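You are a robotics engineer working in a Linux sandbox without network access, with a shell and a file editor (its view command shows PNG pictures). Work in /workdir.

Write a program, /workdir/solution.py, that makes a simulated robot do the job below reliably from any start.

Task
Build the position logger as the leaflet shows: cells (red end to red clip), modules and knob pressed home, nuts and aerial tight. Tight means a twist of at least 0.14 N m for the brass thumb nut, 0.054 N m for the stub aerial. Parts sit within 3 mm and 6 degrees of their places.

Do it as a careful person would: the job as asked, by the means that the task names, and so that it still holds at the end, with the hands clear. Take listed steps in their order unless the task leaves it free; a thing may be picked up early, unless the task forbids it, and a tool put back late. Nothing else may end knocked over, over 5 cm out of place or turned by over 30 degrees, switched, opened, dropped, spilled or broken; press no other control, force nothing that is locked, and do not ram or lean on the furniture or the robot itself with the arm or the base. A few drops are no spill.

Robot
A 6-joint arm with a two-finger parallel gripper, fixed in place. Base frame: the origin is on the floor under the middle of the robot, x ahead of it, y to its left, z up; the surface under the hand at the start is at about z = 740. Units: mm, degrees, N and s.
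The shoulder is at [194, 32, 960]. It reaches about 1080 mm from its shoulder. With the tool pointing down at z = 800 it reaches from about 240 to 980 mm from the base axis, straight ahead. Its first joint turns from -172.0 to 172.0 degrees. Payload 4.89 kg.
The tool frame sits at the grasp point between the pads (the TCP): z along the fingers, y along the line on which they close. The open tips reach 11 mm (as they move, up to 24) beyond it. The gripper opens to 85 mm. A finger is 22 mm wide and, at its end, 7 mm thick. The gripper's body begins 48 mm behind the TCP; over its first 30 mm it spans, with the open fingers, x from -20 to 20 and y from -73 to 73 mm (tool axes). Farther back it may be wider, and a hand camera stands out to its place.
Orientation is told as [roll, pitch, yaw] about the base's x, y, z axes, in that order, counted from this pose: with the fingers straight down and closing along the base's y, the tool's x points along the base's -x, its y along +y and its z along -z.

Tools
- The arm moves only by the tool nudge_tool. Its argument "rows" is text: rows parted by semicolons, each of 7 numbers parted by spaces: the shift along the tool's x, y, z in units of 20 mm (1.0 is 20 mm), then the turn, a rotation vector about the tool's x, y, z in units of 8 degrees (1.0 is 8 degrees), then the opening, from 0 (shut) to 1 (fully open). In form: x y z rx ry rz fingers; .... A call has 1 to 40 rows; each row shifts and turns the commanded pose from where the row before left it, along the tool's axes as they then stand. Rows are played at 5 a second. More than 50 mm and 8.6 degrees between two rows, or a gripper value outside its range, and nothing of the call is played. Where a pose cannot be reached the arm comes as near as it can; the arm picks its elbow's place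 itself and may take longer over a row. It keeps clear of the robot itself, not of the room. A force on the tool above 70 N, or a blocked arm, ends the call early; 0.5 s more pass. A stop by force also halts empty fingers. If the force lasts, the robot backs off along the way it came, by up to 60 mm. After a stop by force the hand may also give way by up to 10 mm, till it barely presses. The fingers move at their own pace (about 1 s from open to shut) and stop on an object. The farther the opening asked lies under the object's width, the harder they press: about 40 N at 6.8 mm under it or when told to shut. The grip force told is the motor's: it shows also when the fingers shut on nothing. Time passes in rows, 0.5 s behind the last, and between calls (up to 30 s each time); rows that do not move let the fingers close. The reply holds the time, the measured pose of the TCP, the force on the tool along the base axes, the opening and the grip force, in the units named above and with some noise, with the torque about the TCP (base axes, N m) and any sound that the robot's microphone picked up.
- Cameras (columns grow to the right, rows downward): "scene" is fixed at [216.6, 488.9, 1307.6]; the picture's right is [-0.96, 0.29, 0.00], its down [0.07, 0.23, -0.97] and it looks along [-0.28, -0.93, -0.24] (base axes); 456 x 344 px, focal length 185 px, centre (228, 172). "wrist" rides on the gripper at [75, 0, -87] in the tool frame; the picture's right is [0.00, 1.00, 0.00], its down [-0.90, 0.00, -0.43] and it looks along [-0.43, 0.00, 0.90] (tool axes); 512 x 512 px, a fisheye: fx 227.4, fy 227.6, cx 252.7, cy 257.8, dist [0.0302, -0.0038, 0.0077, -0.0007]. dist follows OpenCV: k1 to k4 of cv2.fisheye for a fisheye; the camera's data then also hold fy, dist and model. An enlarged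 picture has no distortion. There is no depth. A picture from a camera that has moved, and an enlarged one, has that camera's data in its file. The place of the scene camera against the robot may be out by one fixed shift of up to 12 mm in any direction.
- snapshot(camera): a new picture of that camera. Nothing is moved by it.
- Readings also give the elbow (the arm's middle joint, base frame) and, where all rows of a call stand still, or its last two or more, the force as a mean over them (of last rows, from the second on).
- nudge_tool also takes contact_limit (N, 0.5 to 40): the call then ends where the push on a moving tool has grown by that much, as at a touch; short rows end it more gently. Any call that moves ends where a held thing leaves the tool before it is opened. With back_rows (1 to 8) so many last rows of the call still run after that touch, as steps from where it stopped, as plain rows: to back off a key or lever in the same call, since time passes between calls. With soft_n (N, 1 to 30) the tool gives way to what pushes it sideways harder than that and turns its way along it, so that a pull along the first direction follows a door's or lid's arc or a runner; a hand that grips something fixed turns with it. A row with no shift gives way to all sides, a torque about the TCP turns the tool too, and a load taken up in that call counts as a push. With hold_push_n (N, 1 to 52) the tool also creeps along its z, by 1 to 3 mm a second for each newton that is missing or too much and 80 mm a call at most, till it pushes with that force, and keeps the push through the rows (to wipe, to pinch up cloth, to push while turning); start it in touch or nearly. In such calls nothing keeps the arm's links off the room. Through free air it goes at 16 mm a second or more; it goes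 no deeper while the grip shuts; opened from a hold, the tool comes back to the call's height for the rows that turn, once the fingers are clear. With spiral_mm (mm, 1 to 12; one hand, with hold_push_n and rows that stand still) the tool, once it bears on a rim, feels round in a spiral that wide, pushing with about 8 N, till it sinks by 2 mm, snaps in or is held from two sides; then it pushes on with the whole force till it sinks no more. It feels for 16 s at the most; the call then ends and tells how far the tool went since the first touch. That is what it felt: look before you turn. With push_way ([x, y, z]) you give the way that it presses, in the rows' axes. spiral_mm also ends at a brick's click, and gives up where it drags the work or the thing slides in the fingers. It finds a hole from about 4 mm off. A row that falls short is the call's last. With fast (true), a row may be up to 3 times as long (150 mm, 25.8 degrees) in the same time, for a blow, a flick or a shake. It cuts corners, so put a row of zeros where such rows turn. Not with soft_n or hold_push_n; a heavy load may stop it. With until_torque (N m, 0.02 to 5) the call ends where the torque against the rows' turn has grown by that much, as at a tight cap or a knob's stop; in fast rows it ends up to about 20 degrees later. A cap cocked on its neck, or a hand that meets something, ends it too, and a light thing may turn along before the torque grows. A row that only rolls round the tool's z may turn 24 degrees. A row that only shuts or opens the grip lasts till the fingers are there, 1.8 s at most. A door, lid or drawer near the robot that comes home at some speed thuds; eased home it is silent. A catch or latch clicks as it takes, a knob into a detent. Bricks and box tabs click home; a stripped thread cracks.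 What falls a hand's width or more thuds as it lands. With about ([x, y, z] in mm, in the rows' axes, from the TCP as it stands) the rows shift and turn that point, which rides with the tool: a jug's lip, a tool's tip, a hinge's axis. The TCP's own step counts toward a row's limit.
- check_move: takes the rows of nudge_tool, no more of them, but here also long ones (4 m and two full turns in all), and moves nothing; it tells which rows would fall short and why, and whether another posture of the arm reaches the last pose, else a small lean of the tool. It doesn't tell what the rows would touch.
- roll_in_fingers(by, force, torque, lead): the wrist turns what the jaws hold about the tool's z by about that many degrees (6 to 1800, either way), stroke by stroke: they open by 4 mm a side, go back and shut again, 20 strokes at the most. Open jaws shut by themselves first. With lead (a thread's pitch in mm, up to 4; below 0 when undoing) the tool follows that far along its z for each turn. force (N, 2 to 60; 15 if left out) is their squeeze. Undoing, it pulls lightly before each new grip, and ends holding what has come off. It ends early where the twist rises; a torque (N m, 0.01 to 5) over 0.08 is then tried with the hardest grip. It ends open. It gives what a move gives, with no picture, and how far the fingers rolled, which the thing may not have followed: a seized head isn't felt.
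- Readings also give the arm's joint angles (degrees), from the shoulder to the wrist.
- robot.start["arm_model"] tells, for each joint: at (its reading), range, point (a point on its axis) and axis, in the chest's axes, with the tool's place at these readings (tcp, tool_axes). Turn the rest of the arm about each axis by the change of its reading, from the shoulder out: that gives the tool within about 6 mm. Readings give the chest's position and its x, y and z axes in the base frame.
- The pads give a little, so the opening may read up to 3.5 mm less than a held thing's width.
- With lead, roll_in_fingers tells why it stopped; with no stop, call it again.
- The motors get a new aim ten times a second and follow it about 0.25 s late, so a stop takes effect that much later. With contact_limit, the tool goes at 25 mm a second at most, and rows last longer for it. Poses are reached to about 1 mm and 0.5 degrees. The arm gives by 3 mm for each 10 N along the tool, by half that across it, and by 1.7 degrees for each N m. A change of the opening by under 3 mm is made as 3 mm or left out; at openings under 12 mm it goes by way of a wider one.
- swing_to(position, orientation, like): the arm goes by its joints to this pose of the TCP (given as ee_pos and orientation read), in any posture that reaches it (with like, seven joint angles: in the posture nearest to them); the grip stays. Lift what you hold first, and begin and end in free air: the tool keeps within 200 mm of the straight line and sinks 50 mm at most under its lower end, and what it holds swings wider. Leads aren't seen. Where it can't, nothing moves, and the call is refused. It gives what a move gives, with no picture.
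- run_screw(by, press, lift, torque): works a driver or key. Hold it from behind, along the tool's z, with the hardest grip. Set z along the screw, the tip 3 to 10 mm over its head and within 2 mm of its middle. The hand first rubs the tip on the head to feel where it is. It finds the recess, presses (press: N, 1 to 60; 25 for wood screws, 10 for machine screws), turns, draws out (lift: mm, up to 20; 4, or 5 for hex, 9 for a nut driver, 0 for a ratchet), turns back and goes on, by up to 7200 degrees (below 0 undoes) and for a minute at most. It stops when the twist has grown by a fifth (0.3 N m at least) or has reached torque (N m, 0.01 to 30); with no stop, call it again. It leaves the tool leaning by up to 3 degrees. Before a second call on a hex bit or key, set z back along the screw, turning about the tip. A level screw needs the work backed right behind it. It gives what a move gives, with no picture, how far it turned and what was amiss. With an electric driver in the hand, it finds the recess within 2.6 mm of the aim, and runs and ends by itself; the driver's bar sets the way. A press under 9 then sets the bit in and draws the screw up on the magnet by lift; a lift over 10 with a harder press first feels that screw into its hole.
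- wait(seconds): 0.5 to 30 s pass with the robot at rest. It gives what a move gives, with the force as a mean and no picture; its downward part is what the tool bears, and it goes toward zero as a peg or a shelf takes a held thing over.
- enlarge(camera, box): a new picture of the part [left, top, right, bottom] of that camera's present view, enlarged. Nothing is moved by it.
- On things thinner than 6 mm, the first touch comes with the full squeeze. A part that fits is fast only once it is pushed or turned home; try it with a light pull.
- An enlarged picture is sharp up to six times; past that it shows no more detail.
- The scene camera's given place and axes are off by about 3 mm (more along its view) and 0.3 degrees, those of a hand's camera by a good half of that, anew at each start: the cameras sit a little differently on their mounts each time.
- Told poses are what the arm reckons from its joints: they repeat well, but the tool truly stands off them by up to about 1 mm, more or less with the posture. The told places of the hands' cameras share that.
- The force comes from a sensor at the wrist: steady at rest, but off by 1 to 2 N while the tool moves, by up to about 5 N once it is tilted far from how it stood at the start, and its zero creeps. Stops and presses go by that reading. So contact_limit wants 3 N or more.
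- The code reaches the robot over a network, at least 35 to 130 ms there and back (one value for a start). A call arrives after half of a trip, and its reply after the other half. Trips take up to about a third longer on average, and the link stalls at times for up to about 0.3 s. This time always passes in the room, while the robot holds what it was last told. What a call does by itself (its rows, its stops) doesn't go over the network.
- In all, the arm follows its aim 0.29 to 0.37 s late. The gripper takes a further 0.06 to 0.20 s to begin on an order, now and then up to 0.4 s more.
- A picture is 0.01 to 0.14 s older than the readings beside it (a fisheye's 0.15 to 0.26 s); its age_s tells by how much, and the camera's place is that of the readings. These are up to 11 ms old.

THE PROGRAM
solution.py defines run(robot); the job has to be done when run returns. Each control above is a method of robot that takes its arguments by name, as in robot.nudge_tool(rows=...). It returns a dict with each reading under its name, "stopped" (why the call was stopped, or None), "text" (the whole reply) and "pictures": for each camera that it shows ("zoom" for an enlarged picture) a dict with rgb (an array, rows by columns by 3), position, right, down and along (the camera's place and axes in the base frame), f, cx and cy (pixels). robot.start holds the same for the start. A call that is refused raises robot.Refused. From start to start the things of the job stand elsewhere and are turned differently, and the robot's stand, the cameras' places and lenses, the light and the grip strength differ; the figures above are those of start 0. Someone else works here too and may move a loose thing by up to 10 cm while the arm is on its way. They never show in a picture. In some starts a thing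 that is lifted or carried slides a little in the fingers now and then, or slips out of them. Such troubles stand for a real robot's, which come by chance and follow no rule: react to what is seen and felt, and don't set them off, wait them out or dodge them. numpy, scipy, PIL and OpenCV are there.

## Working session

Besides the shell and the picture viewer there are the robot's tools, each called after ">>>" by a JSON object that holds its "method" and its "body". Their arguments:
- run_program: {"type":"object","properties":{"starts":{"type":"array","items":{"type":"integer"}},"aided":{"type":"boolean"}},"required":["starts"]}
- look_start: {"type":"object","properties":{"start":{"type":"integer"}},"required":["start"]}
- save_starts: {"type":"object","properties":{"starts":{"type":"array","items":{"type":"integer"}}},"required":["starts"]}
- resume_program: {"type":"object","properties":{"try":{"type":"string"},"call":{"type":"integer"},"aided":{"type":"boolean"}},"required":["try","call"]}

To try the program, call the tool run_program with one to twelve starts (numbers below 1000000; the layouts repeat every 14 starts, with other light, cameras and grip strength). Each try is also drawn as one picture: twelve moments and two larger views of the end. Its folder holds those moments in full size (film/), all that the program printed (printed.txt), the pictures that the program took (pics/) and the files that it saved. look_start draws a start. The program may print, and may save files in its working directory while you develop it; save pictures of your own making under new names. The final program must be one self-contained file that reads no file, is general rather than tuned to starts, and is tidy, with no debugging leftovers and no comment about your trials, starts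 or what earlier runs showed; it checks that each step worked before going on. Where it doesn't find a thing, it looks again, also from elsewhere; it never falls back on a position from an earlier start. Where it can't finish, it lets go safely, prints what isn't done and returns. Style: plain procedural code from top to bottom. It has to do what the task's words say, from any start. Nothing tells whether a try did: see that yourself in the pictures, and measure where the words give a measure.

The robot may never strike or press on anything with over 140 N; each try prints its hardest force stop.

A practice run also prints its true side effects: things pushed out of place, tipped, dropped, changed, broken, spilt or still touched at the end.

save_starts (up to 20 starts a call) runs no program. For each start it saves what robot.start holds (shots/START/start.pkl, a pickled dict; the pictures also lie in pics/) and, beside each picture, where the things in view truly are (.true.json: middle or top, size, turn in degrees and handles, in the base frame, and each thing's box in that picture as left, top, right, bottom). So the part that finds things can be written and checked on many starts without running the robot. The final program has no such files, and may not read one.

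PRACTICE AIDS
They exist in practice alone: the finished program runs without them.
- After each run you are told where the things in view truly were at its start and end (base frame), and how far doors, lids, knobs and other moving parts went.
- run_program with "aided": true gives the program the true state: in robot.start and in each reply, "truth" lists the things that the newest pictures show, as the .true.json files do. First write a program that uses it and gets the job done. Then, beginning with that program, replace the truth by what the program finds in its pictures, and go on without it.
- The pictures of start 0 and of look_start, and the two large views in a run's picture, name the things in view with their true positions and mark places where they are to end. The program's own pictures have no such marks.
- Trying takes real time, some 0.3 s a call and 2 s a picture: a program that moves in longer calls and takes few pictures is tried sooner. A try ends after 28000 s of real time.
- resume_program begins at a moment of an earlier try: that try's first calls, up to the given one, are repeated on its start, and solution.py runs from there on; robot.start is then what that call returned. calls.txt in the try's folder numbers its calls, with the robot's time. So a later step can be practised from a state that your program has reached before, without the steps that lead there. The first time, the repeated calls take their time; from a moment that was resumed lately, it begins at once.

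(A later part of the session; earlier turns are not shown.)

```bash
cd /workdir && cat src/a_geometry.py src/b_world.py src/c_camera.py
```

```text
import types

import cv2
import numpy as np
from scipy import ndimage
from scipy.optimize import least_squares
from scipy.spatial.transform import Rotation

S = types.SimpleNamespace()
X, Y, Z = np.eye(3)

# ---------------------------------------------------------------- the kit
# Board frame: u along the labels, v towards the cell holders, z as in the base frame.
TABLE, TRAY, BOARD = 740.0, 750.0, 759.5
TABLE_FRONT, LEAFLET_FOOT = -255, 115
TRAY_OUTLINE = (0, -55, 620, 300)
PADS = {  # middle u, v, module width, depth, colour
    "radio": (61.0, 2.0, 26, 22, "yellow"),
    "receiver": (23.8, 2.0, 26, 26, "white"),
    "compass": (-10.3, 2.0, 20, 22, "purple"),
    "controller": (-58.5, 2.0, 46, 22, "teal"),
    "encoder": (45.0, -46.2, 24, 26, "black"),
    "screen": (-8.3, -46.2, 35, 33, "blue"),
    "charger": (-58.5, -46.2, 22, 24, "red"),
}
CELL_SEATS = [(-42, 47), (42, 47)]
STUDS = [(-95, 60), (95, 60), (95, -60), (-95, -60)]
AERIAL_POST, HANDLE = (92, 2), (-7, 20)
# Middle u, v, width, depth and top of what is fixed to the tray, then of the board and what it bears.
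HOLDERS = ([(170, v, width, 13, 756) for v, width in ((45, 19), (-15, 24), (-75, 21))]
           + [(245, v, width, 13, 756) for v, width in ((45, 32), (-15, 29), (-75, 21), (-140, 27))]
           + [(u, v, 4, 4, 758.5) for u in (5, 47, 89, 131) for v in (-117, -167)]
           + [(180, v, 4, 4, 758.5) for v in (-127, -173)]
           + [(u, v, 6, 4, 757) for u in (-94, -46) for v in (-104.5, -127.5, -150.5, -173.5)]
           + [(-215, v, 100, 10, 762) for v in (10, -120)])
FITTINGS = ([(0, 0, 210, 140, BOARD), (0, 0, 124, 158, BOARD), (0, 0, 228, 84, BOARD)]
            + [(u, v, 0.65 * width + 2, 9, 766) for u, v, width, _, _ in PADS.values()]
            + [(u, v, 68, 12, 762) for u, v in CELL_SEATS]
            + [(u + side, v, 8, 24, 770.5) for u, v in CELL_SEATS for side in (-24, 24)]
            + [(u + side, v, 3, 16, 776.5) for u, v in CELL_SEATS for side in (-34, 34)]
            + [(u, v, 5, 5, 794.5) for u, v in STUDS + [AERIAL_POST]])


# ---------------------------------------------------------------- geometry
def rot(axis, degrees):
    return Rotation.from_rotvec(np.multiply.outer(np.radians(degrees), axis)).as_matrix()


def unit(v):
    return v / (np.linalg.norm(v, axis=-1, keepdims=True) + 1e-12)


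def angle(a, b):
    return np.degrees(np.arccos(np.clip(np.sum(a * b, -1), -1, 1)))


def heading(v):
    return np.degrees(np.arctan2(v[..., 1], v[..., 0]))


def tool_axes(rpy):
    return Rotation.from_euler("xyz", rpy, degrees=True).as_matrix() @ np.diag([-1.0, 1, -1])


def world(u, v, z):
    """Board frame to base frame."""
    return np.stack(np.broadcast_arrays(u, v, z), -1) @ S.board_axes.T + S.board_origin


def on_board(points):
    """Base frame to board frame."""
    return (points - S.board_origin) @ S.board_axes


def set_board(x, y, lift, yaw):
    S.board = np.array([x, y, lift, yaw])
    S.board_origin, S.board_axes = S.board[:3], rot(Z, yaw)




# ---------------------------------------------------------------- the heights of things on the table
GRID_U, GRID_V = np.meshgrid(np.arange(-460, 521), np.arange(-400, 401))


def rectangle(u, v, width, depth):
    return (abs(GRID_U - u) <= width / 2) & (abs(GRID_V - v) <= depth / 2)


def cells_of(points):
    """Row and column in the height maps of points given in the board frame."""
    return np.clip(points[..., 1] + 400.5, 0, 800).astype(int), np.clip(points[..., 0] + 460.5, 0, 980).astype(int)


def kit_heights():
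    heights = np.full(GRID_U.shape, TABLE, np.float32)
    for *outline, top in [(*TRAY_OUTLINE, TRAY)] + HOLDERS + FITTINGS:
        heights[rectangle(*outline)] = top
    return heights


def grown(image, radius):
    disc = cv2.getStructuringElement(cv2.MORPH_ELLIPSE, (2 * radius + 1,) * 2)
    return cv2.dilate(image.astype(np.float32), disc).astype(image.dtype)


def with_parts(heights, parts):
    heights = heights.copy()
    for part in parts:
        model = S.models[part.kind]
        points = on_board(np.r_[model.points, model.edges] @ part.axes.T + part.origin)
        np.maximum.at(heights, cells_of(points), points[:, 2])
    return heights


def update_heights(without=None):
    """Sets the maps: what parts may rest on, and what the fingers and the rest of the hand must clear."""
    ground = with_parts(S.kit, S.fitted)
    S.support = -grown(-ground, 5), grown(ground, 8)
    S.heights = np.maximum(with_parts(ground, [part for part in S.loose if part is not without]), S.clutter)
    S.near_heights, S.wide_heights = grown(S.heights, 2), grown(S.heights, 10)


def height_over(heights, points):
    local = on_board(points)
    return local[..., 2] - heights[cells_of(local)]
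# ---------------------------------------------------------------- pictures
def calibrated(picture, mount=None):
    """The picture with its camera's place and axes put right by the mount error."""
    mount = S.mount if mount is None else mount
    told = np.array([picture["right"], picture["down"], picture["along"]])
    axes = Rotation.from_rotvec(mount[3:], degrees=True).as_matrix() @ told
    return dict(picture, axes=axes, eye=picture["position"] - S.camera_shift + mount[:3] @ told)


def project(view, points):
    local = (points - view["eye"]) @ view["axes"].T
    flat, depth = local[..., :2], local[..., 2:]
    if "dist" in view:
        radius = np.linalg.norm(flat, axis=-1, keepdims=True) + 1e-9
        theta = np.arctan2(radius, depth)
        flat = flat / radius * theta * np.polyval([*view["dist"][::-1], 1], theta**2)
    else:
        flat = flat / np.maximum(depth, 1)
    return flat * view["f"] + [view["cx"], view["cy"]]


def sample(image, pixels):
    flat = np.ascontiguousarray(pixels, np.float32).reshape(-1, pixels.shape[-2], 2)
    values = cv2.remap(image, flat, None, cv2.INTER_LINEAR)
    return values.reshape(pixels.shape[:-1] + image.shape[2:])


def inside(pixels, margin=2):
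    return ((pixels > margin) & (pixels < 511 - margin)).all(-1)


def chroma(rgb):
    logs = np.log(rgb.astype(np.float32) + 20)
    return np.stack([logs[..., 0] - logs[..., 1], logs[..., 2] - logs[..., 1]], -1)


# ---------------------------------------------------------------- finding the board
def board_template(step, yaw):
    """Chroma of the board from above, with a mask, on a grid along the base's axes."""
    paint = dict(green=(5, 105, 55), yellow=(200, 155, 15), white=(200, 200, 195), purple=(105, 30, 140),
                 teal=(5, 130, 120), black=(20, 20, 20), blue=(10, 70, 165), red=(185, 30, 20))
    x = np.arange(-135, 135.1, step)
    u, v, _ = np.moveaxis(np.stack(np.broadcast_arrays(x, x[:, None], 0), -1) @ rot(Z, yaw), -1, 0)
    image = np.full(u.shape + (3,), 150, np.float32)
    image[(abs(u) < 105) & (abs(v) < 70)] = paint["green"]
    image[(abs(abs(u) - 42) < 34) & (abs(v - 47) < 7)] = paint["black"]
    for pu, pv, width, depth, colour in PADS.values():
        image[(abs(u - pu) < width / 2 + 1.5) & (abs(v - pv) < depth / 2 + 1.5)] = paint[colour]
        image[(abs(u - pu) < width / 3) & (abs(v - pv) < 5)] = paint["black"]
    return chroma(image)


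def match_board(view, middle, span, step, yaws):
    """Best match of the board within span of middle: score, x, y, yaw."""
    offsets = np.arange(-span - 135, span + 135.1, step)
    grid = np.stack(np.broadcast_arrays(middle[0] + offsets, middle[1] + offsets[:, None], BOARD), -1)
    image = chroma(sample(view["rgb"], project(view, grid)))
    image[..., 0] = np.where(image[..., 1] - image[..., 0] < 1.1, image[..., 0], image[..., 0] / 2)
    found = []
    for yaw in yaws:
        scores = cv2.matchTemplate(image, board_template(step, yaw), cv2.TM_CCOEFF_NORMED)
        _, score, _, (column, row) = cv2.minMaxLoc(np.nan_to_num(scores, posinf=0))
        found.append((score, middle[0] - span + column * step, middle[1] - span + row * step, yaw))
    return max(found)


def pad_outlines():
    """Points on the white frames round the sockets and the directions across the frames."""
    points, across = [], []
    for name, (u, v, width, depth, _) in PADS.items():
        half = np.array([width + 2.8, depth + 2.8, 0]) / 2
        for normal in (X, Y, -X, -Y) if name != "receiver" else ():
            for s in np.linspace(-0.8, 0.8, 7):
                points.append([u, v, BOARD] + (normal + s * np.cross(Z, normal)) * half)
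                across.append(normal)
    return np.array(points), np.array(across)


def fit_board(pictures, with_mount):
    """Fits the board's place, and the camera's mount with it, to the white frames.

    Returns the share of the frames' points that agree with the fit."""
    points, across = pad_outlines()
    guess = np.r_[S.board, S.mount]
    free = np.arange(10) if with_mount else np.array([0, 1, 3])
    spread = np.array([1e3, 1e3, 5, 1e3, 3, 3, 3, 0.5, 0.5, 0.5])

    def pixels(values, picture, local):
        return project(calibrated(picture, values[4:]), local @ rot(Z, values[3]).T + values[:3])

    for span in (4.0, 2.0, 1.0):
        steps = np.linspace(-span, span, 41)
        seen = []
        for picture in pictures:
            white = cv2.GaussianBlur(picture["rgb"].min(-1).astype(np.float32), (0, 0), 0.7)
            lines = pixels(guess, picture, points[:, None] + steps[:, None] * across[:, None])
            profile = sample(white, lines)
            peak = np.clip(profile.argmax(1), 1, 39)
            rows = np.arange(len(points))
            good = inside(lines).all(1) & (profile[rows, peak] > profile.min(1) + 12) & (abs(peak - 20) < 19)
            along = pixels(guess, picture, points + np.cross(Z, across)) - lines[:, 20]
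            seen.append((picture, good, lines[rows, peak][good], unit(along[good, ::-1] * [1, -1])))

        def misfit(x):
            values = guess.copy()
            values[free] = x
            errors = [((pixels(values, p, points[good]) - at) * normal).sum(1) for p, good, at, normal in seen]
            return np.concatenate(errors + [((values - np.r_[guess[:2], 0, guess[3], np.zeros(6)]) / spread)[free]])

        result = least_squares(misfit, guess[free], loss="cauchy", f_scale=span / 2)
        guess[free] = result.x
    share = (abs(result.fun) < 0.8).sum() / len(points) / len(pictures)
    if share > 0.3:
        set_board(*guess[:4])
        S.mount = guess[4:]
    return share
```

```bash
cd /workdir && cat src/d_models.py src/e_fit.py
```

```text
# ---------------------------------------------------------------- what the parts look like
# Each paint's plain colour, then how it shows in shade, in glare and lit by the blue table.
PAINTS = {
    "teal": ((4, 135, 125), (3, 80, 75), (110, 185, 175), (0, 80, 115)),
    "blue": ((0, 78, 175), (0, 35, 95), (70, 130, 215), (0, 50, 140)),
    "red": ((190, 28, 7), (95, 15, 5), (250, 120, 110), (85, 5, 25)),
    "yellow": ((208, 162, 5), (130, 100, 4), (245, 210, 90), (100, 110, 10)),
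    "lemon": ((225, 194, 29), (120, 105, 15), (255, 240, 100), (140, 150, 30)),
    "purple": ((106, 27, 153), (55, 10, 85), (165, 110, 205), (45, 15, 130)),
    "white": ((225, 214, 203), (160, 148, 137), (255, 250, 245), (240, 225, 205)),
    "shaded": ((153, 145, 133), (80, 76, 66), (245, 232, 218), (90, 105, 120)),
    "tan": ((206, 162, 125), (106, 81, 55), (245, 200, 165), (130, 120, 110)),
    "black": ((20, 16, 10), (2, 1, 2), (75, 70, 62), (3, 28, 50)),
    "hole": ((40, 32, 18), (0, 0, 0), (106, 96, 78), (60, 20, 0)),
    "rim": ((135, 126, 78), (59, 57, 29), (217, 201, 137), (70, 90, 80)),
    "metal": ((160, 152, 142), (75, 73, 68), (250, 245, 245), (70, 110, 150)),
    "brass": ((163, 121, 12), (90, 68, 4), (254, 204, 79), (55, 70, 8)),
    "clear": ((120, 135, 138), (150, 150, 150), (60, 65, 68), (70, 120, 90)),
    "glare": ((254, 210, 110), (250, 190, 50), (255, 240, 220), (255, 225, 180)),
}


def box(x, y, z0, z1, width, depth, top, side=None, bottom=None, turn=0):
    corners = np.array([[1, -1], [1, 1], [-1, 1], [-1, -1]]) * [width / 2, depth / 2]
    return corners @ rot(Z, turn)[:2, :2].T + [x, y], z0, z1, top, side or top, bottom or side or top


def rod(x, y, z0, z1, diameter, top, side=None, bottom=None, facets=20):
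    corners = rot(Z, np.arange(facets) * 360 / facets)[:, :2, 0] * diameter / 2 * 1.006
    return corners + [x, y], z0, z1, top, side or top, bottom or side or top


def module(name, plug, label, *fittings):
    _, _, width, depth, colour = PADS[name]
    solids = [box(0, 0, 10.3, 12, width, depth, colour, "rim", colour), box(0, 0, 0, 10.3, plug, 5.8, "black"),
              box(0, -3.3, 0.8, 8.8, 3.5, 0.9, "black"), *fittings]
    return solids + [box(0, 2.2 - depth / 2, 12, 12.02, label, 2.6, colour + " white")] * (label > 0)


def bore(length, diameter):
    return [rod(0, 0, length, length + 0.02, diameter, "hole"), rod(0, 0, -0.02, 0, diameter, "hole")]


SOLIDS = {
    "radio": module("radio", 15.3, 11.4, box(-1, 2, 12, 14.5, 16.1, 13.1, "metal"), rod(10, 6, 12, 13.5, 2.3, "brass")),
    "receiver": module("receiver", 17.8, 0, box(0, 0, 12, 16, 22, 22, "tan"), box(0, 0, 16, 16.02, 18, 18, "white")),
    "compass": module("compass", 12.8, 14.3, box(0, 2.5, 12, 12.7, 4.2, 4.2, "black"), box(6, 7, 12, 12.8, 1.6, 2.8, "black")),
    "controller": module("controller", 25.5, 24.7, box(-20.6, 0, 12, 14.7, 6.4, 7.3, "metal"),
                         box(2, 2, 12, 12.7, 6.8, 6.8, "black", turn=45),
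                         box(-9, 3, 12, 13.4, 3.2, 4.2, "metal black"), box(14, 3, 12, 13.4, 3.2, 4.2, "metal black")),
    "encoder": module("encoder", 20.3, 17.9, box(0, 0, 12, 18.4, 12, 12, "metal"), rod(0, 0, 18.4, 22.2, 7, "metal"),
                      rod(0, 0, 22.2, 39, 6, "metal")),
    "screen": module("screen", 22.9, 14.7, box(0, 2, 12, 13.6, 34, 23, "black black metal", "black"),
                     box(0, -8.5, 13.6, 13.62, 15, 2, "brass")),
    "charger": module("charger", 15.3, 16.4, box(0, 9.7, 12, 14.6, 7.2, 6, "metal"), box(0, 0, 12, 13.3, 5, 4, "black")),
    "cell": [rod(0, 0, 0, 56.8, 18.2, "lemon", "lemon", "metal"), rod(0, 0, 56.8, 64.4, 18.3, "red")],
    "pillar": [rod(0, 0, 0, 24, 10.5, "white", "shaded", "white"), *bore(24, 5.5)],
    "nut": [rod(0, 0, 5, 14, 19.1, "brass glare", "brass", "brass glare", facets=24), rod(0, 0, 0, 5, 10.3, "brass glare"), *bore(14, 4.6)],
    "knob": [rod(0, 0, 0, 16, 17.2, "black"), rod(0, 0, 16, 16.02, 13.8, "metal white")],
    "aerial": [rod(0, 0, 0, 12, 13.5, "brass glare", "brass"), rod(0, 0, 12, 27, 12.5, "black"), rod(0, 0, 27, 57, 9, "black")],
    "handle": [box(0, 0, 13, 25, 54, 12, "black"), box(-22, 0, 3, 13, 9, 11, "black"), box(22, 0, 3, 13, 9, 11, "black")],
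    "cover": [box(0, 0, 0, 3, 210, 140, "clear"), box(*HANDLE, 13, 25, 54, 12, "black"),
              rod(*AERIAL_POST, 3, 3.02, 11, "clear"), rod(*PADS["encoder"][:2], 3, 3.02, 9, "clear"),
              *(rod(u, v, 3, 3.02, 6, "clear") for u, v in STUDS)],
}


def directions(count):
    """Unit vectors spread evenly over the sphere."""
    z = np.linspace(1, -1, count)
    turn = np.arange(count) * np.pi * (3 - np.sqrt(5))
    return np.stack([np.sqrt(1 - z * z) * np.cos(turn), np.sqrt(1 - z * z) * np.sin(turn), z], 1)


def build_model(solids):
    """Sample points on the faces and edges of a set of prisms."""
    rng = np.random.default_rng(0)
    faces, edges, hulls = [], [], []
    for corners, z0, z1, top, side, bottom in solids:
        low, high = (np.c_[corners, np.full(len(corners), z)] for z in (z0, z1))
        sides = np.roll(low, -1, 0) - low
        outward = unit(np.cross(sides, Z))
        hulls.append((np.r_[outward, [Z, -Z]], np.r_[(outward * low).sum(1), z1, -z0]))
        patches = [(ring.mean(0), ring[i] - ring.mean(0), sides[i], 0.5, normal, paint)
                   for ring, normal, paint in ((high, Z, top), (low, -Z, bottom)) for i in range(len(low))]
        lines = []
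        for i in range(len(low)):
            if z1 - z0 > 0.5:
                patches.append((low[i], sides[i], (z1 - z0) * Z, 1, outward[i], side))
                lines += [(high[i], sides[i], outward[i], Z, False), (low[i], sides[i], outward[i], -Z, False),
                          (low[i], (z1 - z0) * Z, outward[i], outward[i - 1], len(low) == 20)]
            else:
                lines.append((high[i], sides[i], Z, Z, False) if z0 > 0 else (low[i], sides[i], -Z, -Z, False))
        for start, a, b, share, normal, paint in patches:
            area = np.linalg.norm(np.cross(a, b)) * share
            count = int(area / (1.5 if paint != "clear" else 12) + rng.random())
            s, t = (np.arange(count) + rng.random()) / max(count, 1), (np.arange(count) * 0.618034 + rng.random()) % 1
            s, t = (s, t) if share == 1 else (np.sqrt(s), np.sqrt(s) * t)
            faces += [(start + i * a + j * b, normal, paint) for i, j in zip(s, t)]
        for start, line, first, second, smooth in lines:
            count = int(np.linalg.norm(line) / 0.7 + rng.random())
            edges += [(start + (i + 0.5) / count * line, unit(line), first, second, smooth) for i in range(count)]
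    corners = np.concatenate([np.c_[s[0], np.full(len(s[0]), z)] for s in solids for z in s[1:3]])
    model = types.SimpleNamespace(hulls=hulls, corners=corners, middle=Z * corners[:, 2].max() / 2, round=len(solids[0][0]) > 4)
    model.radius = np.linalg.norm(corners - model.middle, axis=1).max()
    model.points, model.normals, paints = map(np.array, zip(*faces))
    model.paints, model.paint = np.unique(paints, return_inverse=True)
    model.edges, model.tangents, model.first, model.second, model.smooth = map(np.array, zip(*edges))
    model.sights = directions(300)
    model.faces_seen, model.edges_seen = map(np.array, zip(*(visible(model, d) for d in model.sights)))
    return model


def visible(model, sight):
    """How much of each face sample, and which edge samples, show from the direction sight."""
    first, second = model.first @ sight > 0, model.second @ sight > 0
    weights = np.r_[np.maximum(model.normals @ sight, 0), np.where(model.smooth, first ^ second, first | second)]
    front = np.flatnonzero(weights)
    starts = np.r_[model.points + 0.005 * model.normals, model.edges + 0.05 * (model.first + model.second)][front]
    for normals, levels in model.hulls:
        rate = normals @ sight + 1e-9
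        reach = (levels - starts @ normals.T) / rate
        weights[front[np.maximum(reach[:, rate < 0].max(1), 0) < reach[:, rate > 0].min(1)]] = 0
    weights = weights.astype(np.float32)
    return weights[:len(model.points)], weights[len(model.points):] * np.linalg.norm(np.cross(model.tangents, sight), axis=1)


def colour_bins(rgb):
    """Index of each colour in a table over two chromas and the brightness."""
    light = np.log(rgb.max(-1).astype(np.float32) + 20)
    cells = np.concatenate([chroma(rgb) * 12 + 28, (light[..., None] - 3) * 7], -1)
    return np.ravel_multi_index(np.moveaxis(cells.astype(int), -1, 0), (56, 56, 20), mode="clip")


def colour_table(rgb, blur):
    counts = np.bincount(colour_bins(rgb).ravel(), minlength=56 * 56 * 20).reshape(56, 56, 20)
    return ndimage.gaussian_filter((counts / counts.sum()).astype(np.float32), blur).ravel()


def paint_table(palette):
    """How likely each colour is on a paint: blends of its plain colour with one of the others."""
    rng = np.random.default_rng(0)
    plain, others = np.array(palette[0]), rng.choice(palette[1:], 20000)
    rgb = (plain + (others - plain) * rng.random((20000, 1))**1.5) * rng.uniform(0.82, 1.18, (20000, 1))
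    return colour_table(np.minimum(rgb, 255), 0.9)


# ---------------------------------------------------------------- measuring a part's pose
def balanced(rgb):
    """Colours as they would be with a neutral tray of brightness 150."""
    rgb = rgb * S.white_balance
    return np.minimum(rgb * (150 / max(np.median(rgb.max(-1)), 100)), 255).astype(np.float32)


def clear_of_fingers(view, pixels):
    x, y = np.moveaxis((pixels - [view["cx"], view["cy"]]) / view["f"], -1, 0)
    return inside(pixels) & ((y < 0.135) | (abs(x) < 0.23) & (y < 0.42))


def evidence(view, model, middle, span, masked=True):
    """A patch of the view round middle: how well each spot suits each paint, and its edges."""
    if "colours" not in view:
        view["colours"] = balanced(view["rgb"])
    along = unit(middle - view["eye"])
    right = unit(np.cross(view["axes"][1], along))
    axes = np.array([right, np.cross(along, right), along])
    distance = np.linalg.norm(middle - view["eye"])
    step = max(0.25, distance / view["f"] * 0.8)
    offsets = np.arange(-int(span / step), int(span / step) + 1) * step
    pixels = project(view, middle + offsets[:, None] * axes[0] + offsets[:, None, None] * axes[1])
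    valid = clear_of_fingers(view, pixels) if masked else inside(pixels)
    valid[[0, -1]] = valid[:, [0, -1]] = False
    rgb = sample(view["colours"], pixels)

    whole = view["colours"][::4, ::4]
    far = np.linalg.norm(np.moveaxis(np.mgrid[:512:4, :512:4][::-1], 0, -1) - project(view, middle), axis=-1)
    around = whole[far > min((model.radius + 2) * view["f"] / distance, 230)]
    background = colour_table(np.concatenate([around, around, around * 0.75, around * 0.5]), 0.7) + 3e-6
    bins = colour_bins(rgb)
    ratios = [np.mean([S.paints[p] for p in mix.split()], 0) / background for mix in model.paints]
    layers = [np.clip(np.log(ratio + 0.1), -2, 2.5).astype(np.float32)[bins] for ratio in ratios]

    logs = cv2.GaussianBlur(np.log(rgb + 30), (0, 0), 0.8)
    gx, gy = (cv2.Sobel(logs, cv2.CV_32F, *order) / 8 for order in ((1, 0), (0, 1)))
    cos, sin = (gx * gx - gy * gy).sum(-1), (2 * gx * gy).sum(-1)
    power = np.hypot(cos, sin) + 1e-9
    strength = power / (cv2.dilate(power, np.ones((5, 5))) + 0.002)
    layers += [cos / power * strength, sin / power * strength]
    solid = cv2.erode(valid.astype(np.uint8), np.ones((5, 5)))
    return types.SimpleNamespace(eye=view["eye"], axes=axes, f=distance / step, step=step, size=len(offsets),
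                                 layers=np.array(layers) * solid, cover=valid.mean())


def blurred(patch, blur):
    """The patch's layers as one flat array, softened over blur mm."""
    layers = np.array([cv2.GaussianBlur(layer, (0, 0), blur / patch.step) for layer in patch.layers])
    layers[-2:] *= np.hypot(1, blur / patch.step)
    layers[-2:] /= np.maximum(np.hypot(*layers[-2:]), 1)
    return layers.ravel()


def scorer(model, patches, blur, thin, near=None):
    """A function that scores many poses of the model's middle against the patches.

    It uses one in thin of the samples. With near, they show as they do in that pose."""
    maps = [blurred(patch, blur) for patch in patches]
    exact = [near and visible(model, unit(patch.eye - near[1]) @ near[0]) for patch in patches]

    def score(axes, middles, parts=False):
        total = np.zeros((4, len(axes)))
        for patch, flat, seen in zip(patches, maps, exact):
            if seen:
                faces, edges = (np.flatnonzero(weights)[::thin] for weights in seen)
                face_weights, edge_weights = seen[0][faces], seen[1][edges]
            else:
                faces = edges = slice(None, None, thin)
                sight = (np.einsum("hi,hij->hj", patch.eye - middles, axes) @ model.sights.T).argmax(1)
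                face_weights, edge_weights = model.faces_seen[:, faces][sight], model.edges_seen[:, edges][sight]
            turn = (patch.axes @ axes).astype(np.float32).transpose(1, 0, 2)
            shift = ((middles - patch.eye) @ patch.axes.T).astype(np.float32).T[..., None]

            def spots(points):
                x, y, z = turn @ (points - model.middle).T.astype(np.float32) + shift
                column, row = (np.clip(a / z * np.float32(patch.f) + patch.size / 2, 0, patch.size - 1).astype(np.int32) for a in (x, y))
                return row * patch.size + column

            area = patch.size**2
            total[0] += (flat[spots(model.points[faces]) + model.paint[faces] * area] * face_weights).sum(1)
            tx, ty = turn[:2] @ model.tangents[edges].T.astype(np.float32)
            at = spots(model.edges[edges]) + len(model.paints) * area
            match = (flat[at] * (ty * ty - tx * tx) - flat[at + area] * 2 * tx * ty) / (tx * tx + ty * ty + 1e-6)
            total[1] += (match * edge_weights).sum(1)
            total[2] += face_weights.sum(-1)
            total[3] += edge_weights.sum(-1)
        return total if parts else (total[0] + 4 * (total[1] - 0.25 * total[3])) * thin / len(patches)

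    return score


def climb(model, score, axes, middles, spread, rounds, children, freedom=np.eye(6)):
    """Improves many poses at once by trying small random changes along the rows of freedom."""
    rng = np.random.default_rng(len(axes))
    best = score(axes, middles)
    for size in np.geomspace(spread, spread / 3, rounds):
        steps = rng.normal(size=(len(axes), children, len(freedom))) * size @ freedom
        turns = Rotation.from_rotvec(steps[..., 3:].reshape(-1, 3) * 1.5 / model.radius).as_matrix()
        new_axes = turns.reshape(len(axes), children, 3, 3) @ axes[:, None]
        new_middles = middles[:, None] + steps[..., :3]
        scores = score(new_axes.reshape(-1, 3, 3), new_middles.reshape(-1, 3)).reshape(len(axes), children)
        pick = np.arange(len(axes)), scores.argmax(1)
        gain = scores[pick] > best
        axes = np.where(gain[:, None, None], new_axes[pick], axes)
        middles = np.where(gain[:, None], new_middles[pick], middles)
        best = np.maximum(best, scores[pick])
    order = np.argsort(-best)
    return axes[order], middles[order], best[order]


def distinct(model, axes, middles, count):
    """The first count poses that differ from each other."""
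    kept = []
    columns = slice(2, 3) if model.round else slice(0, 3)
    for i in range(len(axes)):
        if all(abs(axes[i] - axes[j])[:, columns].max() > 0.25 or np.linalg.norm(middles[i] - middles[j]) > 4 for j in kept):
            kept.append(i)
        if len(kept) == count:
            break
    return axes[kept], middles[kept]


def polish(model, patches, axes, middle, freedom=np.eye(6)):
    """The exact pose near a rough one, by a cloud of trials that shrinks round the best."""
    rng = np.random.default_rng(1)
    spread = np.eye(len(freedom)) * 0.6
    for blur, thin in ((0.6, 3), (0.3, 2)):
        score = scorer(model, patches, blur, thin, (axes, middle))
        for _ in range(7):
            trials = rng.normal(size=(90, len(freedom))) @ spread
            steps = trials @ freedom
            turns = Rotation.from_rotvec(steps[:, 3:] * 1.5 / model.radius).as_matrix()
            best = np.argsort(-score(turns @ axes, middle + steps[:, :3]))[:15]
            step = steps[best].mean(0)
            axes, middle = Rotation.from_rotvec(step[3:] * 1.5 / model.radius).as_matrix() @ axes, middle + step[:3]
            spread = np.linalg.cholesky(0.6 * trials[best].T @ trials[best] / 15 + 0.3 * spread.T @ spread).T
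    score = scorer(model, patches, 0.3, 1, (axes, middle))
    colour, edge, area, length = score(axes[None], middle[None], True)[:, 0]
    return types.SimpleNamespace(axes=axes, middle=middle, origin=middle - axes @ model.middle, colour=colour / area,
                                 edge=edge / length, score=score(axes[None], middle[None])[0])


def frames(ups):
    """Rotations whose z axes are ups, with level y axes."""
    level = unit(np.cross(Z, ups) + 1e-6 * Y)
    return np.stack([np.cross(level, ups), level, ups], -1)


def resting(model, score):
    """The score with a penalty for poses that sink into the ground or float above it."""
    def total(axes, middles):
        corners = (model.corners[::1 + 2 * model.round] - model.middle) @ axes.transpose(0, 2, 1) + middles[:, None]
        sunk, afloat = (height_over(heights, corners).min(1) for heights in S.support)
        return score(axes, middles) - 20 * np.maximum(-sunk - 1.5, 0) - 8 * np.clip(afloat - 1.5, 0, 5)

    return total


def face_the_dot(pose, views):
    """Turns the receiver, whose top is otherwise square, so that its solder dot is in its place."""
    disc = np.array([[1.5 + x, 1 + y, 16.1] for x in np.linspace(-1.2, 1.2, 13) for y in np.linspace(-1.2, 1.2, 13) if np.hypot(x, y) < 1.25])
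    twins = pose.axes @ rot(Z, [0, 90, 180, 270])
    spots = disc @ twins.transpose(0, 2, 1) + pose.origin
    contrast = sum(sample(view["rgb"].mean(-1), project(view, spots)).std(1) for view in views)
    pose.axes = twins[contrast.argmax()]
    pose.lead = 100 * (contrast.max() / np.sort(contrast)[-2] - 1)


def measure(kind, views, middle, thorough=True):
    """The pose of a part of this kind near middle that suits the views best."""
    model = S.models[kind]
    patches = [evidence(view, model, middle, model.radius + 14) for view in views]
    axes = frames(directions(200 if model.round else 110))
    if not model.round:
        axes = (axes[:, None] @ rot(Z, np.arange(0, 360, 15))).reshape(-1, 3, 3)

    grid = middle + np.mgrid[-10:11:2, -10:11:2, -10:11:2].reshape(3, -1).T
    weight = 0
    for patch in patches:
        like = cv2.GaussianBlur(np.maximum(patch.layers[:-2].max(0), 0), (0, 0), model.radius / 2.5 / patch.step)
        local = (grid - patch.eye) @ patch.axes.T
        weight = weight + sample(like, local[:, :2] / local[:, 2:] * patch.f + patch.size // 2)
    starts = np.array([grid[weight.argmax()], middle])
    if model.round:
        starts = np.r_[starts, starts[0] + 4 * directions(12), starts[0] + model.radius / 2 * directions(8)]
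    sights = (np.einsum("vi,hij->hvj", [unit(p.eye - middle) for p in patches], axes) @ model.sights.T).argmax(-1)
    centres = model.faces_seen @ (model.points - model.middle) / model.faces_seen.sum(1, keepdims=True)
    middles = (starts[:, None] - np.einsum("hij,hj->hi", axes, centres[sights].mean(1))).reshape(-1, 3)
    axes = np.tile(axes, (len(starts), 1, 1))

    score = resting(model, scorer(model, patches, 1.5, len(model.points) // 150 | 1))
    order = np.argsort(-score(axes, middles))[:160 if thorough else 50]
    axes, middles, _ = climb(model, score, axes[order], middles[order], 2.0, 7, 8)
    score = resting(model, scorer(model, patches, 0.8, len(model.points) // 300 | 1))
    axes, middles, _ = climb(model, score, *distinct(model, axes, middles, 16 if thorough else 6), 1.2, 8, 20)
    if model.round:
        twins, pivot = rot(X, [0, 180]), model.middle
    else:
        twins, pivot = np.r_[rot(Z, [0, 90, 180, 270]), rot(Z, [0, 90, 180, 270]) @ rot(X, 180)], 11.2 * Z
    shifts = (twins - np.eye(3)) @ (model.middle - pivot) @ axes[0].T
    axes, middles = np.r_[axes[:4], axes[0] @ twins], np.r_[middles[:4], middles[0] + shifts]
    axes, middles, _ = climb(model, score, axes, middles, 0.8, 6, 20)
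    poses = [polish(model, patches, *pose) for pose in zip(*distinct(model, axes, middles, 4 if thorough else 1))]
    for pose in poses:
        pose.score += resting(model, lambda *_: 0)(pose.axes[None], pose.middle[None])[0]
    poses.sort(key=lambda pose: -pose.score)
    rivals = [p.score for p in poses if abs(p.axes - poses[0].axes)[:, 2 if model.round else 0].max() > 0.6]
    poses[0].kind, poses[0].lead = kind, poses[0].score - max(rivals, default=0)
    if kind == "receiver" and poses[0].axes[2, 2] > 0.9:
        face_the_dot(poses[0], views)
    return poses[0]




def refine(kind, views, axes, middle, freedom=np.eye(6), masked=True):
    """The pose of a part that is known to stand within a few mm of this one."""
    model = S.models[kind]
    patches = [evidence(view, model, middle, model.radius + 12, masked) for view in views]
    score = scorer(model, patches, 1.0, len(model.points) // 400 | 1)
    found = climb(model, score, np.tile(axes, (10, 1, 1)), np.tile(middle, (10, 1)), 2.5, 8, 16, freedom)
    pose = polish(model, patches, found[0][0], found[1][0], freedom)
    pose.kind = kind
    return pose


def placed(kind, axes, origin):
    return types.SimpleNamespace(kind=kind, axes=axes, origin=origin, middle=origin + axes @ S.models[kind].middle)


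def convincing(pose):
    return pose.edge > 0.36 and pose.colour > 0.1 and pose.score > 150
```

```bash
cd /workdir && cat src/f_arm.py src/g_survey.py
```

```text
# ---------------------------------------------------------------- the arm
class Trouble(Exception):
    """A step did not go as meant."""


SHOULDER = np.array([60.0, 0, 960])
UPPER_ARM, FOREARM, SIDE_STEP, WRIST, TOOL = 425, 392, 134, 100, 242
JOINT_RANGES = np.array([[-165, -90, 10, -60, 20, -168], [165, 108, 156, 268, 160, 168]])
DOWN = np.diag([-1.0, 1, -1])
CAMERA, CAMERA_LEAN = np.array([75.1, 0, -87.33]), 25.5
FULL_OPENING, PLAY, TIGHT_PLAY = 85, 8, 4.5
# Points on a finger: along the tool's x, back from the tip, its thickness there, and how far through that.
FINGER = np.array([(x, 0, 7, through) for x in np.linspace(-11, 11, 7) for through in (0.1, 0.55, 1)]
                  + [(x, back, thick, through) for back, thick in ((4, 7), (9, 7), (15, 10), (22, 13), (30, 15), (39, 23), (48, 31))
                     for x in (-11, 0, 11) for through in (0.1, 0.55, 1)])
BODY = np.array([(x, y, -48) for x in (-20, 0, 20) for y in np.linspace(-73, 73, 9)]
                + [(x, y, z) for x in (-38, 38) for y in (-42, -20, 0, 20, 42) for z in (-70, -100, -140)]
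                + [CAMERA + 27 * d for d in directions(24)])


def posture(points, axes):
    """Joint angles for poses of the tool (NaN out of reach), and the middles of the wrist's joints."""
    along = axes[..., 2]
    outer = points - TOOL * along - SHOULDER
    with np.errstate(invalid="ignore"):
        swing = np.arctan2(outer[..., 1], outer[..., 0]) - np.arcsin(SIDE_STEP / np.hypot(outer[..., 0], outer[..., 1]))
        ahead = np.stack([np.cos(swing), np.sin(swing), 0 * swing], -1)
        side = np.cross(Z, ahead)
        link = unit(np.cross(side, along))
        inner = outer + WRIST * link
        far, high = (inner * ahead).sum(-1), inner[..., 2]
        elbow = np.arccos((far**2 + high**2 - UPPER_ARM**2 - FOREARM**2) / (2 * UPPER_ARM * FOREARM))
        lift = np.arctan2(far, high) - np.arctan2(FOREARM * np.sin(elbow), UPPER_ARM + FOREARM * np.cos(elbow))
        bend = lift + elbow - np.arctan2(link[..., 2], -(link * ahead).sum(-1))
        roll = np.arctan2((np.cross(link, axes[..., 0]) * along).sum(-1), (link * axes[..., 0]).sum(-1))
        joints = np.stack([swing, lift, elbow, bend, np.arccos((along * side).sum(-1)), roll], -1)
    return np.degrees(joints), np.nan_to_num(np.stack([outer, inner, inner - SIDE_STEP * side], -2)) + SHOULDER


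def axes_at(joints):
    swing, lift, elbow, bend, tilt, roll = np.moveaxis(joints, -1, 0)
    return rot(Z, swing) @ rot(Y, lift + elbow - bend) @ rot(-X, tilt) @ rot(Y, roll) @ np.array([-X, Z, Y])


def reachable(points, axes):
    """Whether the arm gets there, and a little higher, with its wrist clear of the room and of itself."""
    joints, wrist = posture(points, axes)
    good = ((joints > JOINT_RANGES[0]) & (joints < JOINT_RANGES[1])).all(-1) & (posture(points + 60 * Z, axes)[0][..., 2] > 5)
    good &= np.hypot(*np.moveaxis(wrist[..., 0, :2] - SHOULDER[:2], -1, 0)) > 270
    return good & ((wrist[..., 2] > 860) & (height_over(S.wide_heights, wrist) > 70) & (on_board(wrist)[..., 1] < 210)).all(-1)


def effort(points, axes):
    """How far the joints have to turn to get there."""
    return np.nan_to_num(abs(posture(points, axes)[0] - posture(S.point, S.axes)[0]).max(-1), nan=360)


def fingertip(gap):
    """How far the tips stand beyond the TCP."""
    return np.sqrt(57.15**2 - (gap / 2 - 4.9)**2) - 32.85


def finger_points(width, play=PLAY, samples=FINGER):
    """Points on both fingers in the tool's frame, as they open and shut round a thing that wide."""
    width = np.asarray(width, float)[..., None]
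    x, back, thick, through = samples.T
    x, y, z = np.broadcast_arrays(x, width / 2 + through * (thick + play / 2), fingertip(width) - back)
    return np.concatenate([np.stack([x, y, z], -1), np.stack([x, -y, z], -1)], -2)


def lowest_over(heights, shape, points, axes):
    return height_over(heights, shape @ np.swapaxes(axes, -1, -2) + points[..., None, :]).min(-1)


def clearance(points, axes, width):
    return np.minimum(lowest_over(S.near_heights, finger_points(width), points, axes),
                      lowest_over(S.wide_heights, BODY, points, axes) - 2)


def tight_clearance(points, axes, width):
    return np.minimum(lowest_over(S.heights, finger_points(width, TIGHT_PLAY), points, axes),
                      lowest_over(S.wide_heights, BODY, points, axes))


def act(control, **arguments):
    """Calls a control of the robot, keeps its readings and notices a part that is lost."""
    reply = getattr(S.robot, control)(**arguments)
    if "ee_pos" in reply:
        S.reading = reply
        S.snapped |= "snap" in reply["text"]
        if reply["stopped"]:
            S.point, S.axes = measured()
        if S.held and reply["finger_gap"] < S.held.width - 6:
            S.held = None
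            raise Trouble("the part left the fingers")
    return reply


def measured():
    return np.array(S.reading["ee_pos"]), tool_axes(S.reading["orientation"])


def play(rows, **options):
    """Plays rows of shift and turn at the present opening; returns why they were stopped, if they were."""
    for first in range(0, len(rows), 40):
        text = "; ".join(" ".join(f"{value:.5f}" for value in (*row, S.opening / FULL_OPENING)) for row in rows[first:first + 40])
        stopped = act("nudge_tool", rows=text, **options)["stopped"]
        if stopped and not options:
            raise Trouble(stopped)
        if stopped:
            return stopped


def follow(poses, step=45, still=0, **options):
    """Moves the tool through the poses in rows of at most step mm."""
    rows = []
    for point, axes in poses:
        turn = Rotation.from_matrix(S.axes.T @ axes).as_rotvec(degrees=True)
        count = int(np.ceil(max(np.linalg.norm(point - S.point) / step, np.linalg.norm(turn) / 8.3) - 0.001))
        for i in range(count):
            here = S.axes @ Rotation.from_rotvec(turn * i / count, degrees=True).as_matrix()
            rows.append(np.r_[(point - S.point) @ here / 20, turn / 8] / count)
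        S.point, S.axes = point, axes
    return play(rows + [np.zeros(6)] * still, **options)


def shift(by, step, **options):
    return follow([(S.point + by, S.axes)], step, **options)


def set_opening(opening):
    S.opening = min(opening, FULL_OPENING)
    play([np.zeros(6)] * 2)


def travel(point, axes, opening=None, still=0):
    """Goes to the pose over everything in the way, and stays as much above it as is needed to be clear."""
    opening = S.opening if opening is None else opening
    start, end = posture(S.point, S.axes)[0], posture(point, axes)[0]
    step = 30 if S.held else 44
    count = int(max(np.linalg.norm(point - S.point) / step, np.nan_to_num(abs(end - start)).max() / 8)) + 2
    share = np.linspace(0, 1, count)[:, None]
    points = S.point + (point - S.point) * share
    if np.isnan(start).any():
        turns = S.axes @ Rotation.from_rotvec(Rotation.from_matrix(S.axes.T @ axes).as_rotvec() * share).as_matrix()
    else:
        turns = axes_at(start + (end - start) * share)
    gap = S.reading["finger_gap"]
    shape = np.r_[finger_points(np.linspace(gap, gap if S.held else opening, 3)).reshape(-1, 3), BODY]
    if S.held:
        shape = np.r_[shape, S.models[S.held.kind].edges[::5] @ S.held.axes.T + S.held.origin]
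    lift = np.maximum(10 - lowest_over(S.wide_heights, shape, points, turns), 0)
    lift[1:-1] = ndimage.maximum_filter1d(lift, 5)[1:-1]
    lift[[0, -1]] = np.maximum(lift[[0, -1]], np.minimum(lift[[1, -2]], 60)) if count > 2 else lift.max()
    if opening != S.opening and lift[0] > 0:
        shift(lift[0] * Z, 20)
    S.opening = opening
    follow(list(zip(points + lift[:, None] * Z, turns)), step + 1, still)


def trim(point, axes, step=8):
    """Goes to a pose close by, and makes up for what the arm falls short of it."""
    follow([(point, axes)], step, still=2)
    for _ in range(3):
        at, turned = measured()
        if np.linalg.norm(at - point) < 0.4 and abs(turned - axes).max() < 0.006:
            break
        S.point, S.axes = point + 0.85 * (at - point), turned
        follow([(point, axes)], step, still=2)


def push(force, rows=8, **options):
    """Presses along the tool with that force."""
    stopped = play([np.zeros(6)] * rows, hold_push_n=force, **options)
    S.point, S.axes = measured()
    return stopped


def zoom(pixel, half):
    left, top = np.round(np.clip(pixel - half, 0, 511 - 2 * half)).astype(int).tolist()
    return act("enlarge", camera="wrist", box=[left, top, left + 2 * half, top + 2 * half])["pictures"]["zoom"]


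def look(target, distance, side, lean, field, raised=0):
    """An enlarged picture of target, field mm to each side, from as near the asked side and lean as the arm gets."""
    more_lean, swing, back = np.mgrid[0:50:5, 0:91:15, 0:180:12].reshape(3, -1)
    inward = (heading(target - SHOULDER) - side + 180) % 360 - 180
    axes = rot(Z, side + np.clip(inward, -swing, swing)) @ rot(Y, CAMERA_LEAN - lean - more_lean) @ DOWN
    points = target - axes @ CAMERA - axes @ rot(Y, -CAMERA_LEAN) @ Z * (distance + back)[:, None]
    good = reachable(points, axes) & (points[:, 2] > 842) & (clearance(points, axes, FULL_OPENING) > 16)
    if not good.any():
        raise Trouble("no view of the place")
    best = np.where(good, more_lean + 0.4 * swing + 0.12 * back, np.inf).argmin()
    travel(points[best], axes[best], FULL_OPENING, still=3)
    half = int(S.lens["f"] * np.arctan(field / (distance + back[best]))) + 1
    return zoom(np.array([S.lens["cx"], S.lens["cy"] - raised]), half)


def close_views(middle, field=40, distance=210):
    outward = heading(middle - SHOULDER)
    sides = [(outward - 45, 35), (outward, 5), (outward + 45, 35)]
    if np.sin(np.radians(heading(-S.axes[:, 0]) - outward)) > 0:
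        sides.reverse()
    return [calibrated(look(middle, distance, side, lean, field)) for side, lean in sides]


# ---------------------------------------------------------------- finding the board and the loose parts
def locate_board():
    """Finds the board, looking round if need be, and calibrates the hand's camera on it."""
    picture = S.lens
    for turn in (0, 80, 160, -80, -160):
        if turn:
            joints = posture(S.point, S.axes)[0]
            axes = axes_at(np.r_[joints[0], 0, 90, 90, 90, turn])
            follow([(S.point, axes_at(joints + (posture(S.point, axes)[0] - joints) * s)) for s in np.linspace(0, 1, 41)[1:]], still=4)
            picture = act("snapshot", camera="wrist")["pictures"]["wrist"]
        score, x, y, yaw = match_board(calibrated(picture), SHOULDER, 1100, 6, range(0, 360, 15))
        note("board", score, x, y, yaw)  #D
        if score < 0.25 or not 250 < np.hypot(x - SHOULDER[0], y) < 1000:
            continue
        set_board(x, y, 0, heading(np.array([x, y]) - SHOULDER[:2]) - 90)
        view = calibrated(look(world(0, -30, TRAY), 380, S.board[3] + 90, 15, 330))
        score, x, y, yaw = match_board(view, (x, y), 120, 3, range(0, 360, 6))
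        note("board", score, x, y, yaw)  #D
        if score < 0.5:
            continue
        set_board(x, y, 0, yaw)
        pictures = [look(world(u, v, BOARD), 270, yaw + 90 + side, lean, 135, 10) for u, v, side, lean in
                    ((0, -15, 0, 0), (0, -15, -80, 25), (-90, -15, 0, 12), (0, -15, 0, 35), (0, -90, 0, 12), (90, -15, 0, 12),
                     (0, -15, 80, 25), (0, -15, 150, 10))]
        view = calibrated(pictures[0])
        _, x, y, yaw = match_board(view, (x, y), 15, 1.5, yaw + np.arange(-6, 6.1))
        set_board(x, y, 0, yaw)
        share = fit_board(pictures, True)
        note("board", share, S.board, S.mount)  #D
        if share > 0.3:
            tray = sample(view["rgb"], project(view, world(*np.mgrid[-20:130:3, -130:-90:3], TRAY)))
            grey = np.median(tray.reshape(-1, 3), 0)
            S.white_balance = grey.mean() / grey
            return
    raise Trouble("the board was not found")


def flattened(view):
    """The view laid onto the height maps' grid: its chromas and brightness, and where it is valid."""
    pixels = project(view, world(GRID_U, GRID_V, np.where(rectangle(*TRAY_OUTLINE), TRAY, TABLE) + 3))
    rgb = cv2.GaussianBlur(sample(balanced(view["rgb"]), pixels), (0, 0), 0.7)
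    valid = clear_of_fingers(view, pixels) & (GRID_V > TABLE_FRONT + 5)
    return np.dstack([chroma(rgb), np.log(rgb.max(-1) + 20)]), valid


def foreground(looks, valid):
    """Where something other than the table, the tray and its holders shows."""
    tray = rectangle(*TRAY_OUTLINE)
    hue, light = looks[..., :2], looks[..., 2]
    coloured, dark = np.ones_like(valid), light < 4.5
    for area, usual, spread in ((tray, (0, 0), 0.19), (~tray, (-0.45, 0.3), 0.22)):
        alike = valid & area & (np.linalg.norm(hue - usual, axis=-1) < 0.25) & (light > 4.7)
        usual = np.median(hue[alike], 0) if alike.sum() > 500 else usual
        coloured &= (np.linalg.norm(hue - usual, axis=-1) > spread) | ~grown(area, 6)
    black = dark & (np.linalg.norm(hue, axis=-1) < 0.45)
    bright = (light - cv2.medianBlur((light * 40).astype(np.uint8), 31) / 40 > 0.17) & ~grown(~valid, 8)
    found = (coloured | black | bright) & valid & ~S.board_area & ~(dark & grown((S.kit > TRAY) & tray, 5))
    rim = grown(tray, 9) & grown(~tray, 13)
    return np.where(rim, grown(~grown(~(grown(found, 1)), 4), 3), found)


def outline_in(view, part):
    """The cells of the grid that a part hides in this view."""
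    eye, corners = on_board(view["eye"]), on_board(S.models[part.kind].corners @ part.axes.T + part.origin)
    shadows = [eye + (corners - eye) * (eye[2] - level) / (eye[2] - corners[:, 2:]) for level in (TABLE, TRAY + 3)]
    hull = cv2.convexHull(np.column_stack(cells_of(np.concatenate(shadows))[::-1]).astype(np.int32))
    return grown(cv2.fillConvexPoly(np.zeros(GRID_U.shape, np.uint8), hull, 1), 5) > 0


def spots_in(tile):
    """The patches of a tile's foreground, each with how unfit it is to aim at and its middle."""
    solid = cv2.morphologyEx(tile.found.astype(np.uint8), cv2.MORPH_CLOSE, np.ones((3, 3)))
    solid = cv2.morphologyEx(solid, cv2.MORPH_OPEN, np.ones((3, 3)))
    count, labels, stats, middles = cv2.connectedComponentsWithStats(solid)
    cut = np.unique(labels[tile.rim])
    spots = []
    for i in range(1, count):
        if 40 < stats[i, cv2.CC_STAT_AREA] < 4000:
            u, v = middles[i] - [460, 400]
            middle = world(u, v, S.kit[cells_of(np.array([u, v]))] + 3)
            sight = unit(tile.view["eye"] - middle)
            spots.append((angle(sight, Z) + 50 * (i in cut) + 1500 / stats[i, cv2.CC_STAT_AREA], middle + 5 * sight))
    return spots


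def take_tile(u, v):
    view = calibrated(look(world(u, v, TRAY), 290, S.board[3] + 90, 12, 137, 25))
    looks, valid = flattened(view)
    return types.SimpleNamespace(view=view, valid=valid, found=foreground(looks, valid), rim=grown(~valid, 2))


def clutter_heights(tiles):
    """Slopes that rise over the big things beside the tray, and over what was not seen behind it."""
    seen = np.any([tile.valid for tile in tiles], 0)
    big = np.any([grown(~grown(~tile.found, 14), 18) & tile.found for tile in tiles], 0) & ~rectangle(*TRAY_OUTLINE)
    unknown = ~seen & ((GRID_V > LEAFLET_FOOT) | (GRID_U > 340) & (GRID_V > 0))
    strays = np.any([tile.found for tile in tiles], 0)
    count, labels = cv2.connectedComponents((strays | unknown).astype(np.uint8))
    area = np.isin(labels, np.unique(labels[unknown | big])) & (labels > 0)
    depth = cv2.distanceTransform(area.astype(np.uint8), cv2.DIST_L2, 5)
    return np.where(area, np.minimum(TABLE + 15 + 1.2 * depth, np.where(GRID_U > 340, 800, 1020)), 0).astype(np.float32)


def measure_cover(handle):
    """The cover's pose from wide views, given its handle's."""
    views = close_views(handle.middle, 150, 290)
    planar = np.eye(6)[[0, 1, 2, 5]]
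    level = rot(Z, heading(handle.axes[:, 0]))
    twins = [refine("cover", views, turn, handle.middle - turn @ [*HANDLE, 0], planar) for turn in (level, level @ rot(Z, 180))]
    note("cover twins", [(round(t.score), round(t.edge, 2)) for t in twins])  #D
    cover = max(twins, key=lambda pose: pose.edge)
    return cover if cover.edge > 0.25 else None


def identify(middle, kinds, thorough):
    """Looks closely at a place; returns the part of one of these kinds that lies there, if any."""
    views = close_views(middle, 44 if len(kinds) > 1 or kinds[0] in ("cell", "aerial", "cover") else 40)
    poses = [measure("handle" if kind == "cover" else kind, views, middle, thorough) for kind in kinds]
    pose = max(poses, key=lambda pose: pose.score)
    note("identify", on_board(middle), describe(pose), keep=(views, pose))  #D
    if not convincing(pose):
        return None
    if pose.kind == "handle":
        return measure_cover(pose)
    return pose


def missing_kinds():
    have = [part.kind for part in S.loose + S.fitted]
    return [kind for kind in dict.fromkeys(S.kinds) if have.count(kind) < S.kinds.count(kind)]


def survey():
    """Looks over the tray and the table round it until every part is known; a second pass looks from other places."""
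    for columns, rows in ((range(-220, 341, 140), (-200, -65, 70)), (range(-330, 421, 125), (110, -10, -130, -230))):
        tiles = [take_tile(u, v) for i, v in enumerate(rows) for u in columns[::(-1)**i]]
        S.loose = [part for part in S.loose if any((tile.found & outline_in(tile.view, part)).sum() > 40 for tile in tiles)]
        explained, tried = S.loose + S.fitted, []
        while True:
            for tile in tiles:
                for part in explained:
                    tile.found &= ~outline_in(tile.view, part)
            spots = [(unfit, middle) for tile in tiles for unfit, middle in spots_in(tile)
                     if all(np.linalg.norm(middle - other) > 12 for other in tried)]
            if not spots or not missing_kinds() or len(tried) > 40:
                break
            tried.append(min(spots, key=lambda spot: spot[0])[1])
            part = identify(tried[-1], missing_kinds(), False)
            new = part and all(np.linalg.norm(part.middle - other.middle) > 7 for other in S.loose + S.fitted)
            explained = [part] if new else []
            S.loose += explained
        S.clutter = clutter_heights(tiles)
        update_heights()
        note("survey", len(tried), missing_kinds(), keep=(tiles,))  #D
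        if not missing_kinds():
            return


def find(kind):
    """A loose part of this kind, freshly measured."""
    for _ in range(6):
        if not any(part.kind == kind for part in S.loose):
            survey()
        known = [part for part in S.loose if part.kind == kind]
        if not known:
            break
        old = min(known, key=lambda part: (part.axes[2, 2] < 0.9, -getattr(part, "moved", 0), np.linalg.norm(part.middle - S.board_origin)))
        aim = old.middle + old.axes @ [*HANDLE, 0] * (kind == "cover")
        part = identify(aim, [kind], True)
        if part and np.linalg.norm(part.middle - old.middle) > 12:
            part = identify(part.middle + part.axes @ [*HANDLE, 0] * (kind == "cover"), [kind], True)
        S.loose = [other for other in S.loose if other is not old]
        if part and all(np.linalg.norm(part.middle - other.middle) > 7 for other in S.loose + S.fitted):
            part.moved = getattr(old, "moved", 0)
            S.loose.append(part)
            update_heights()
            return part
        survey()
    raise Trouble(f"no {kind} was found")
```

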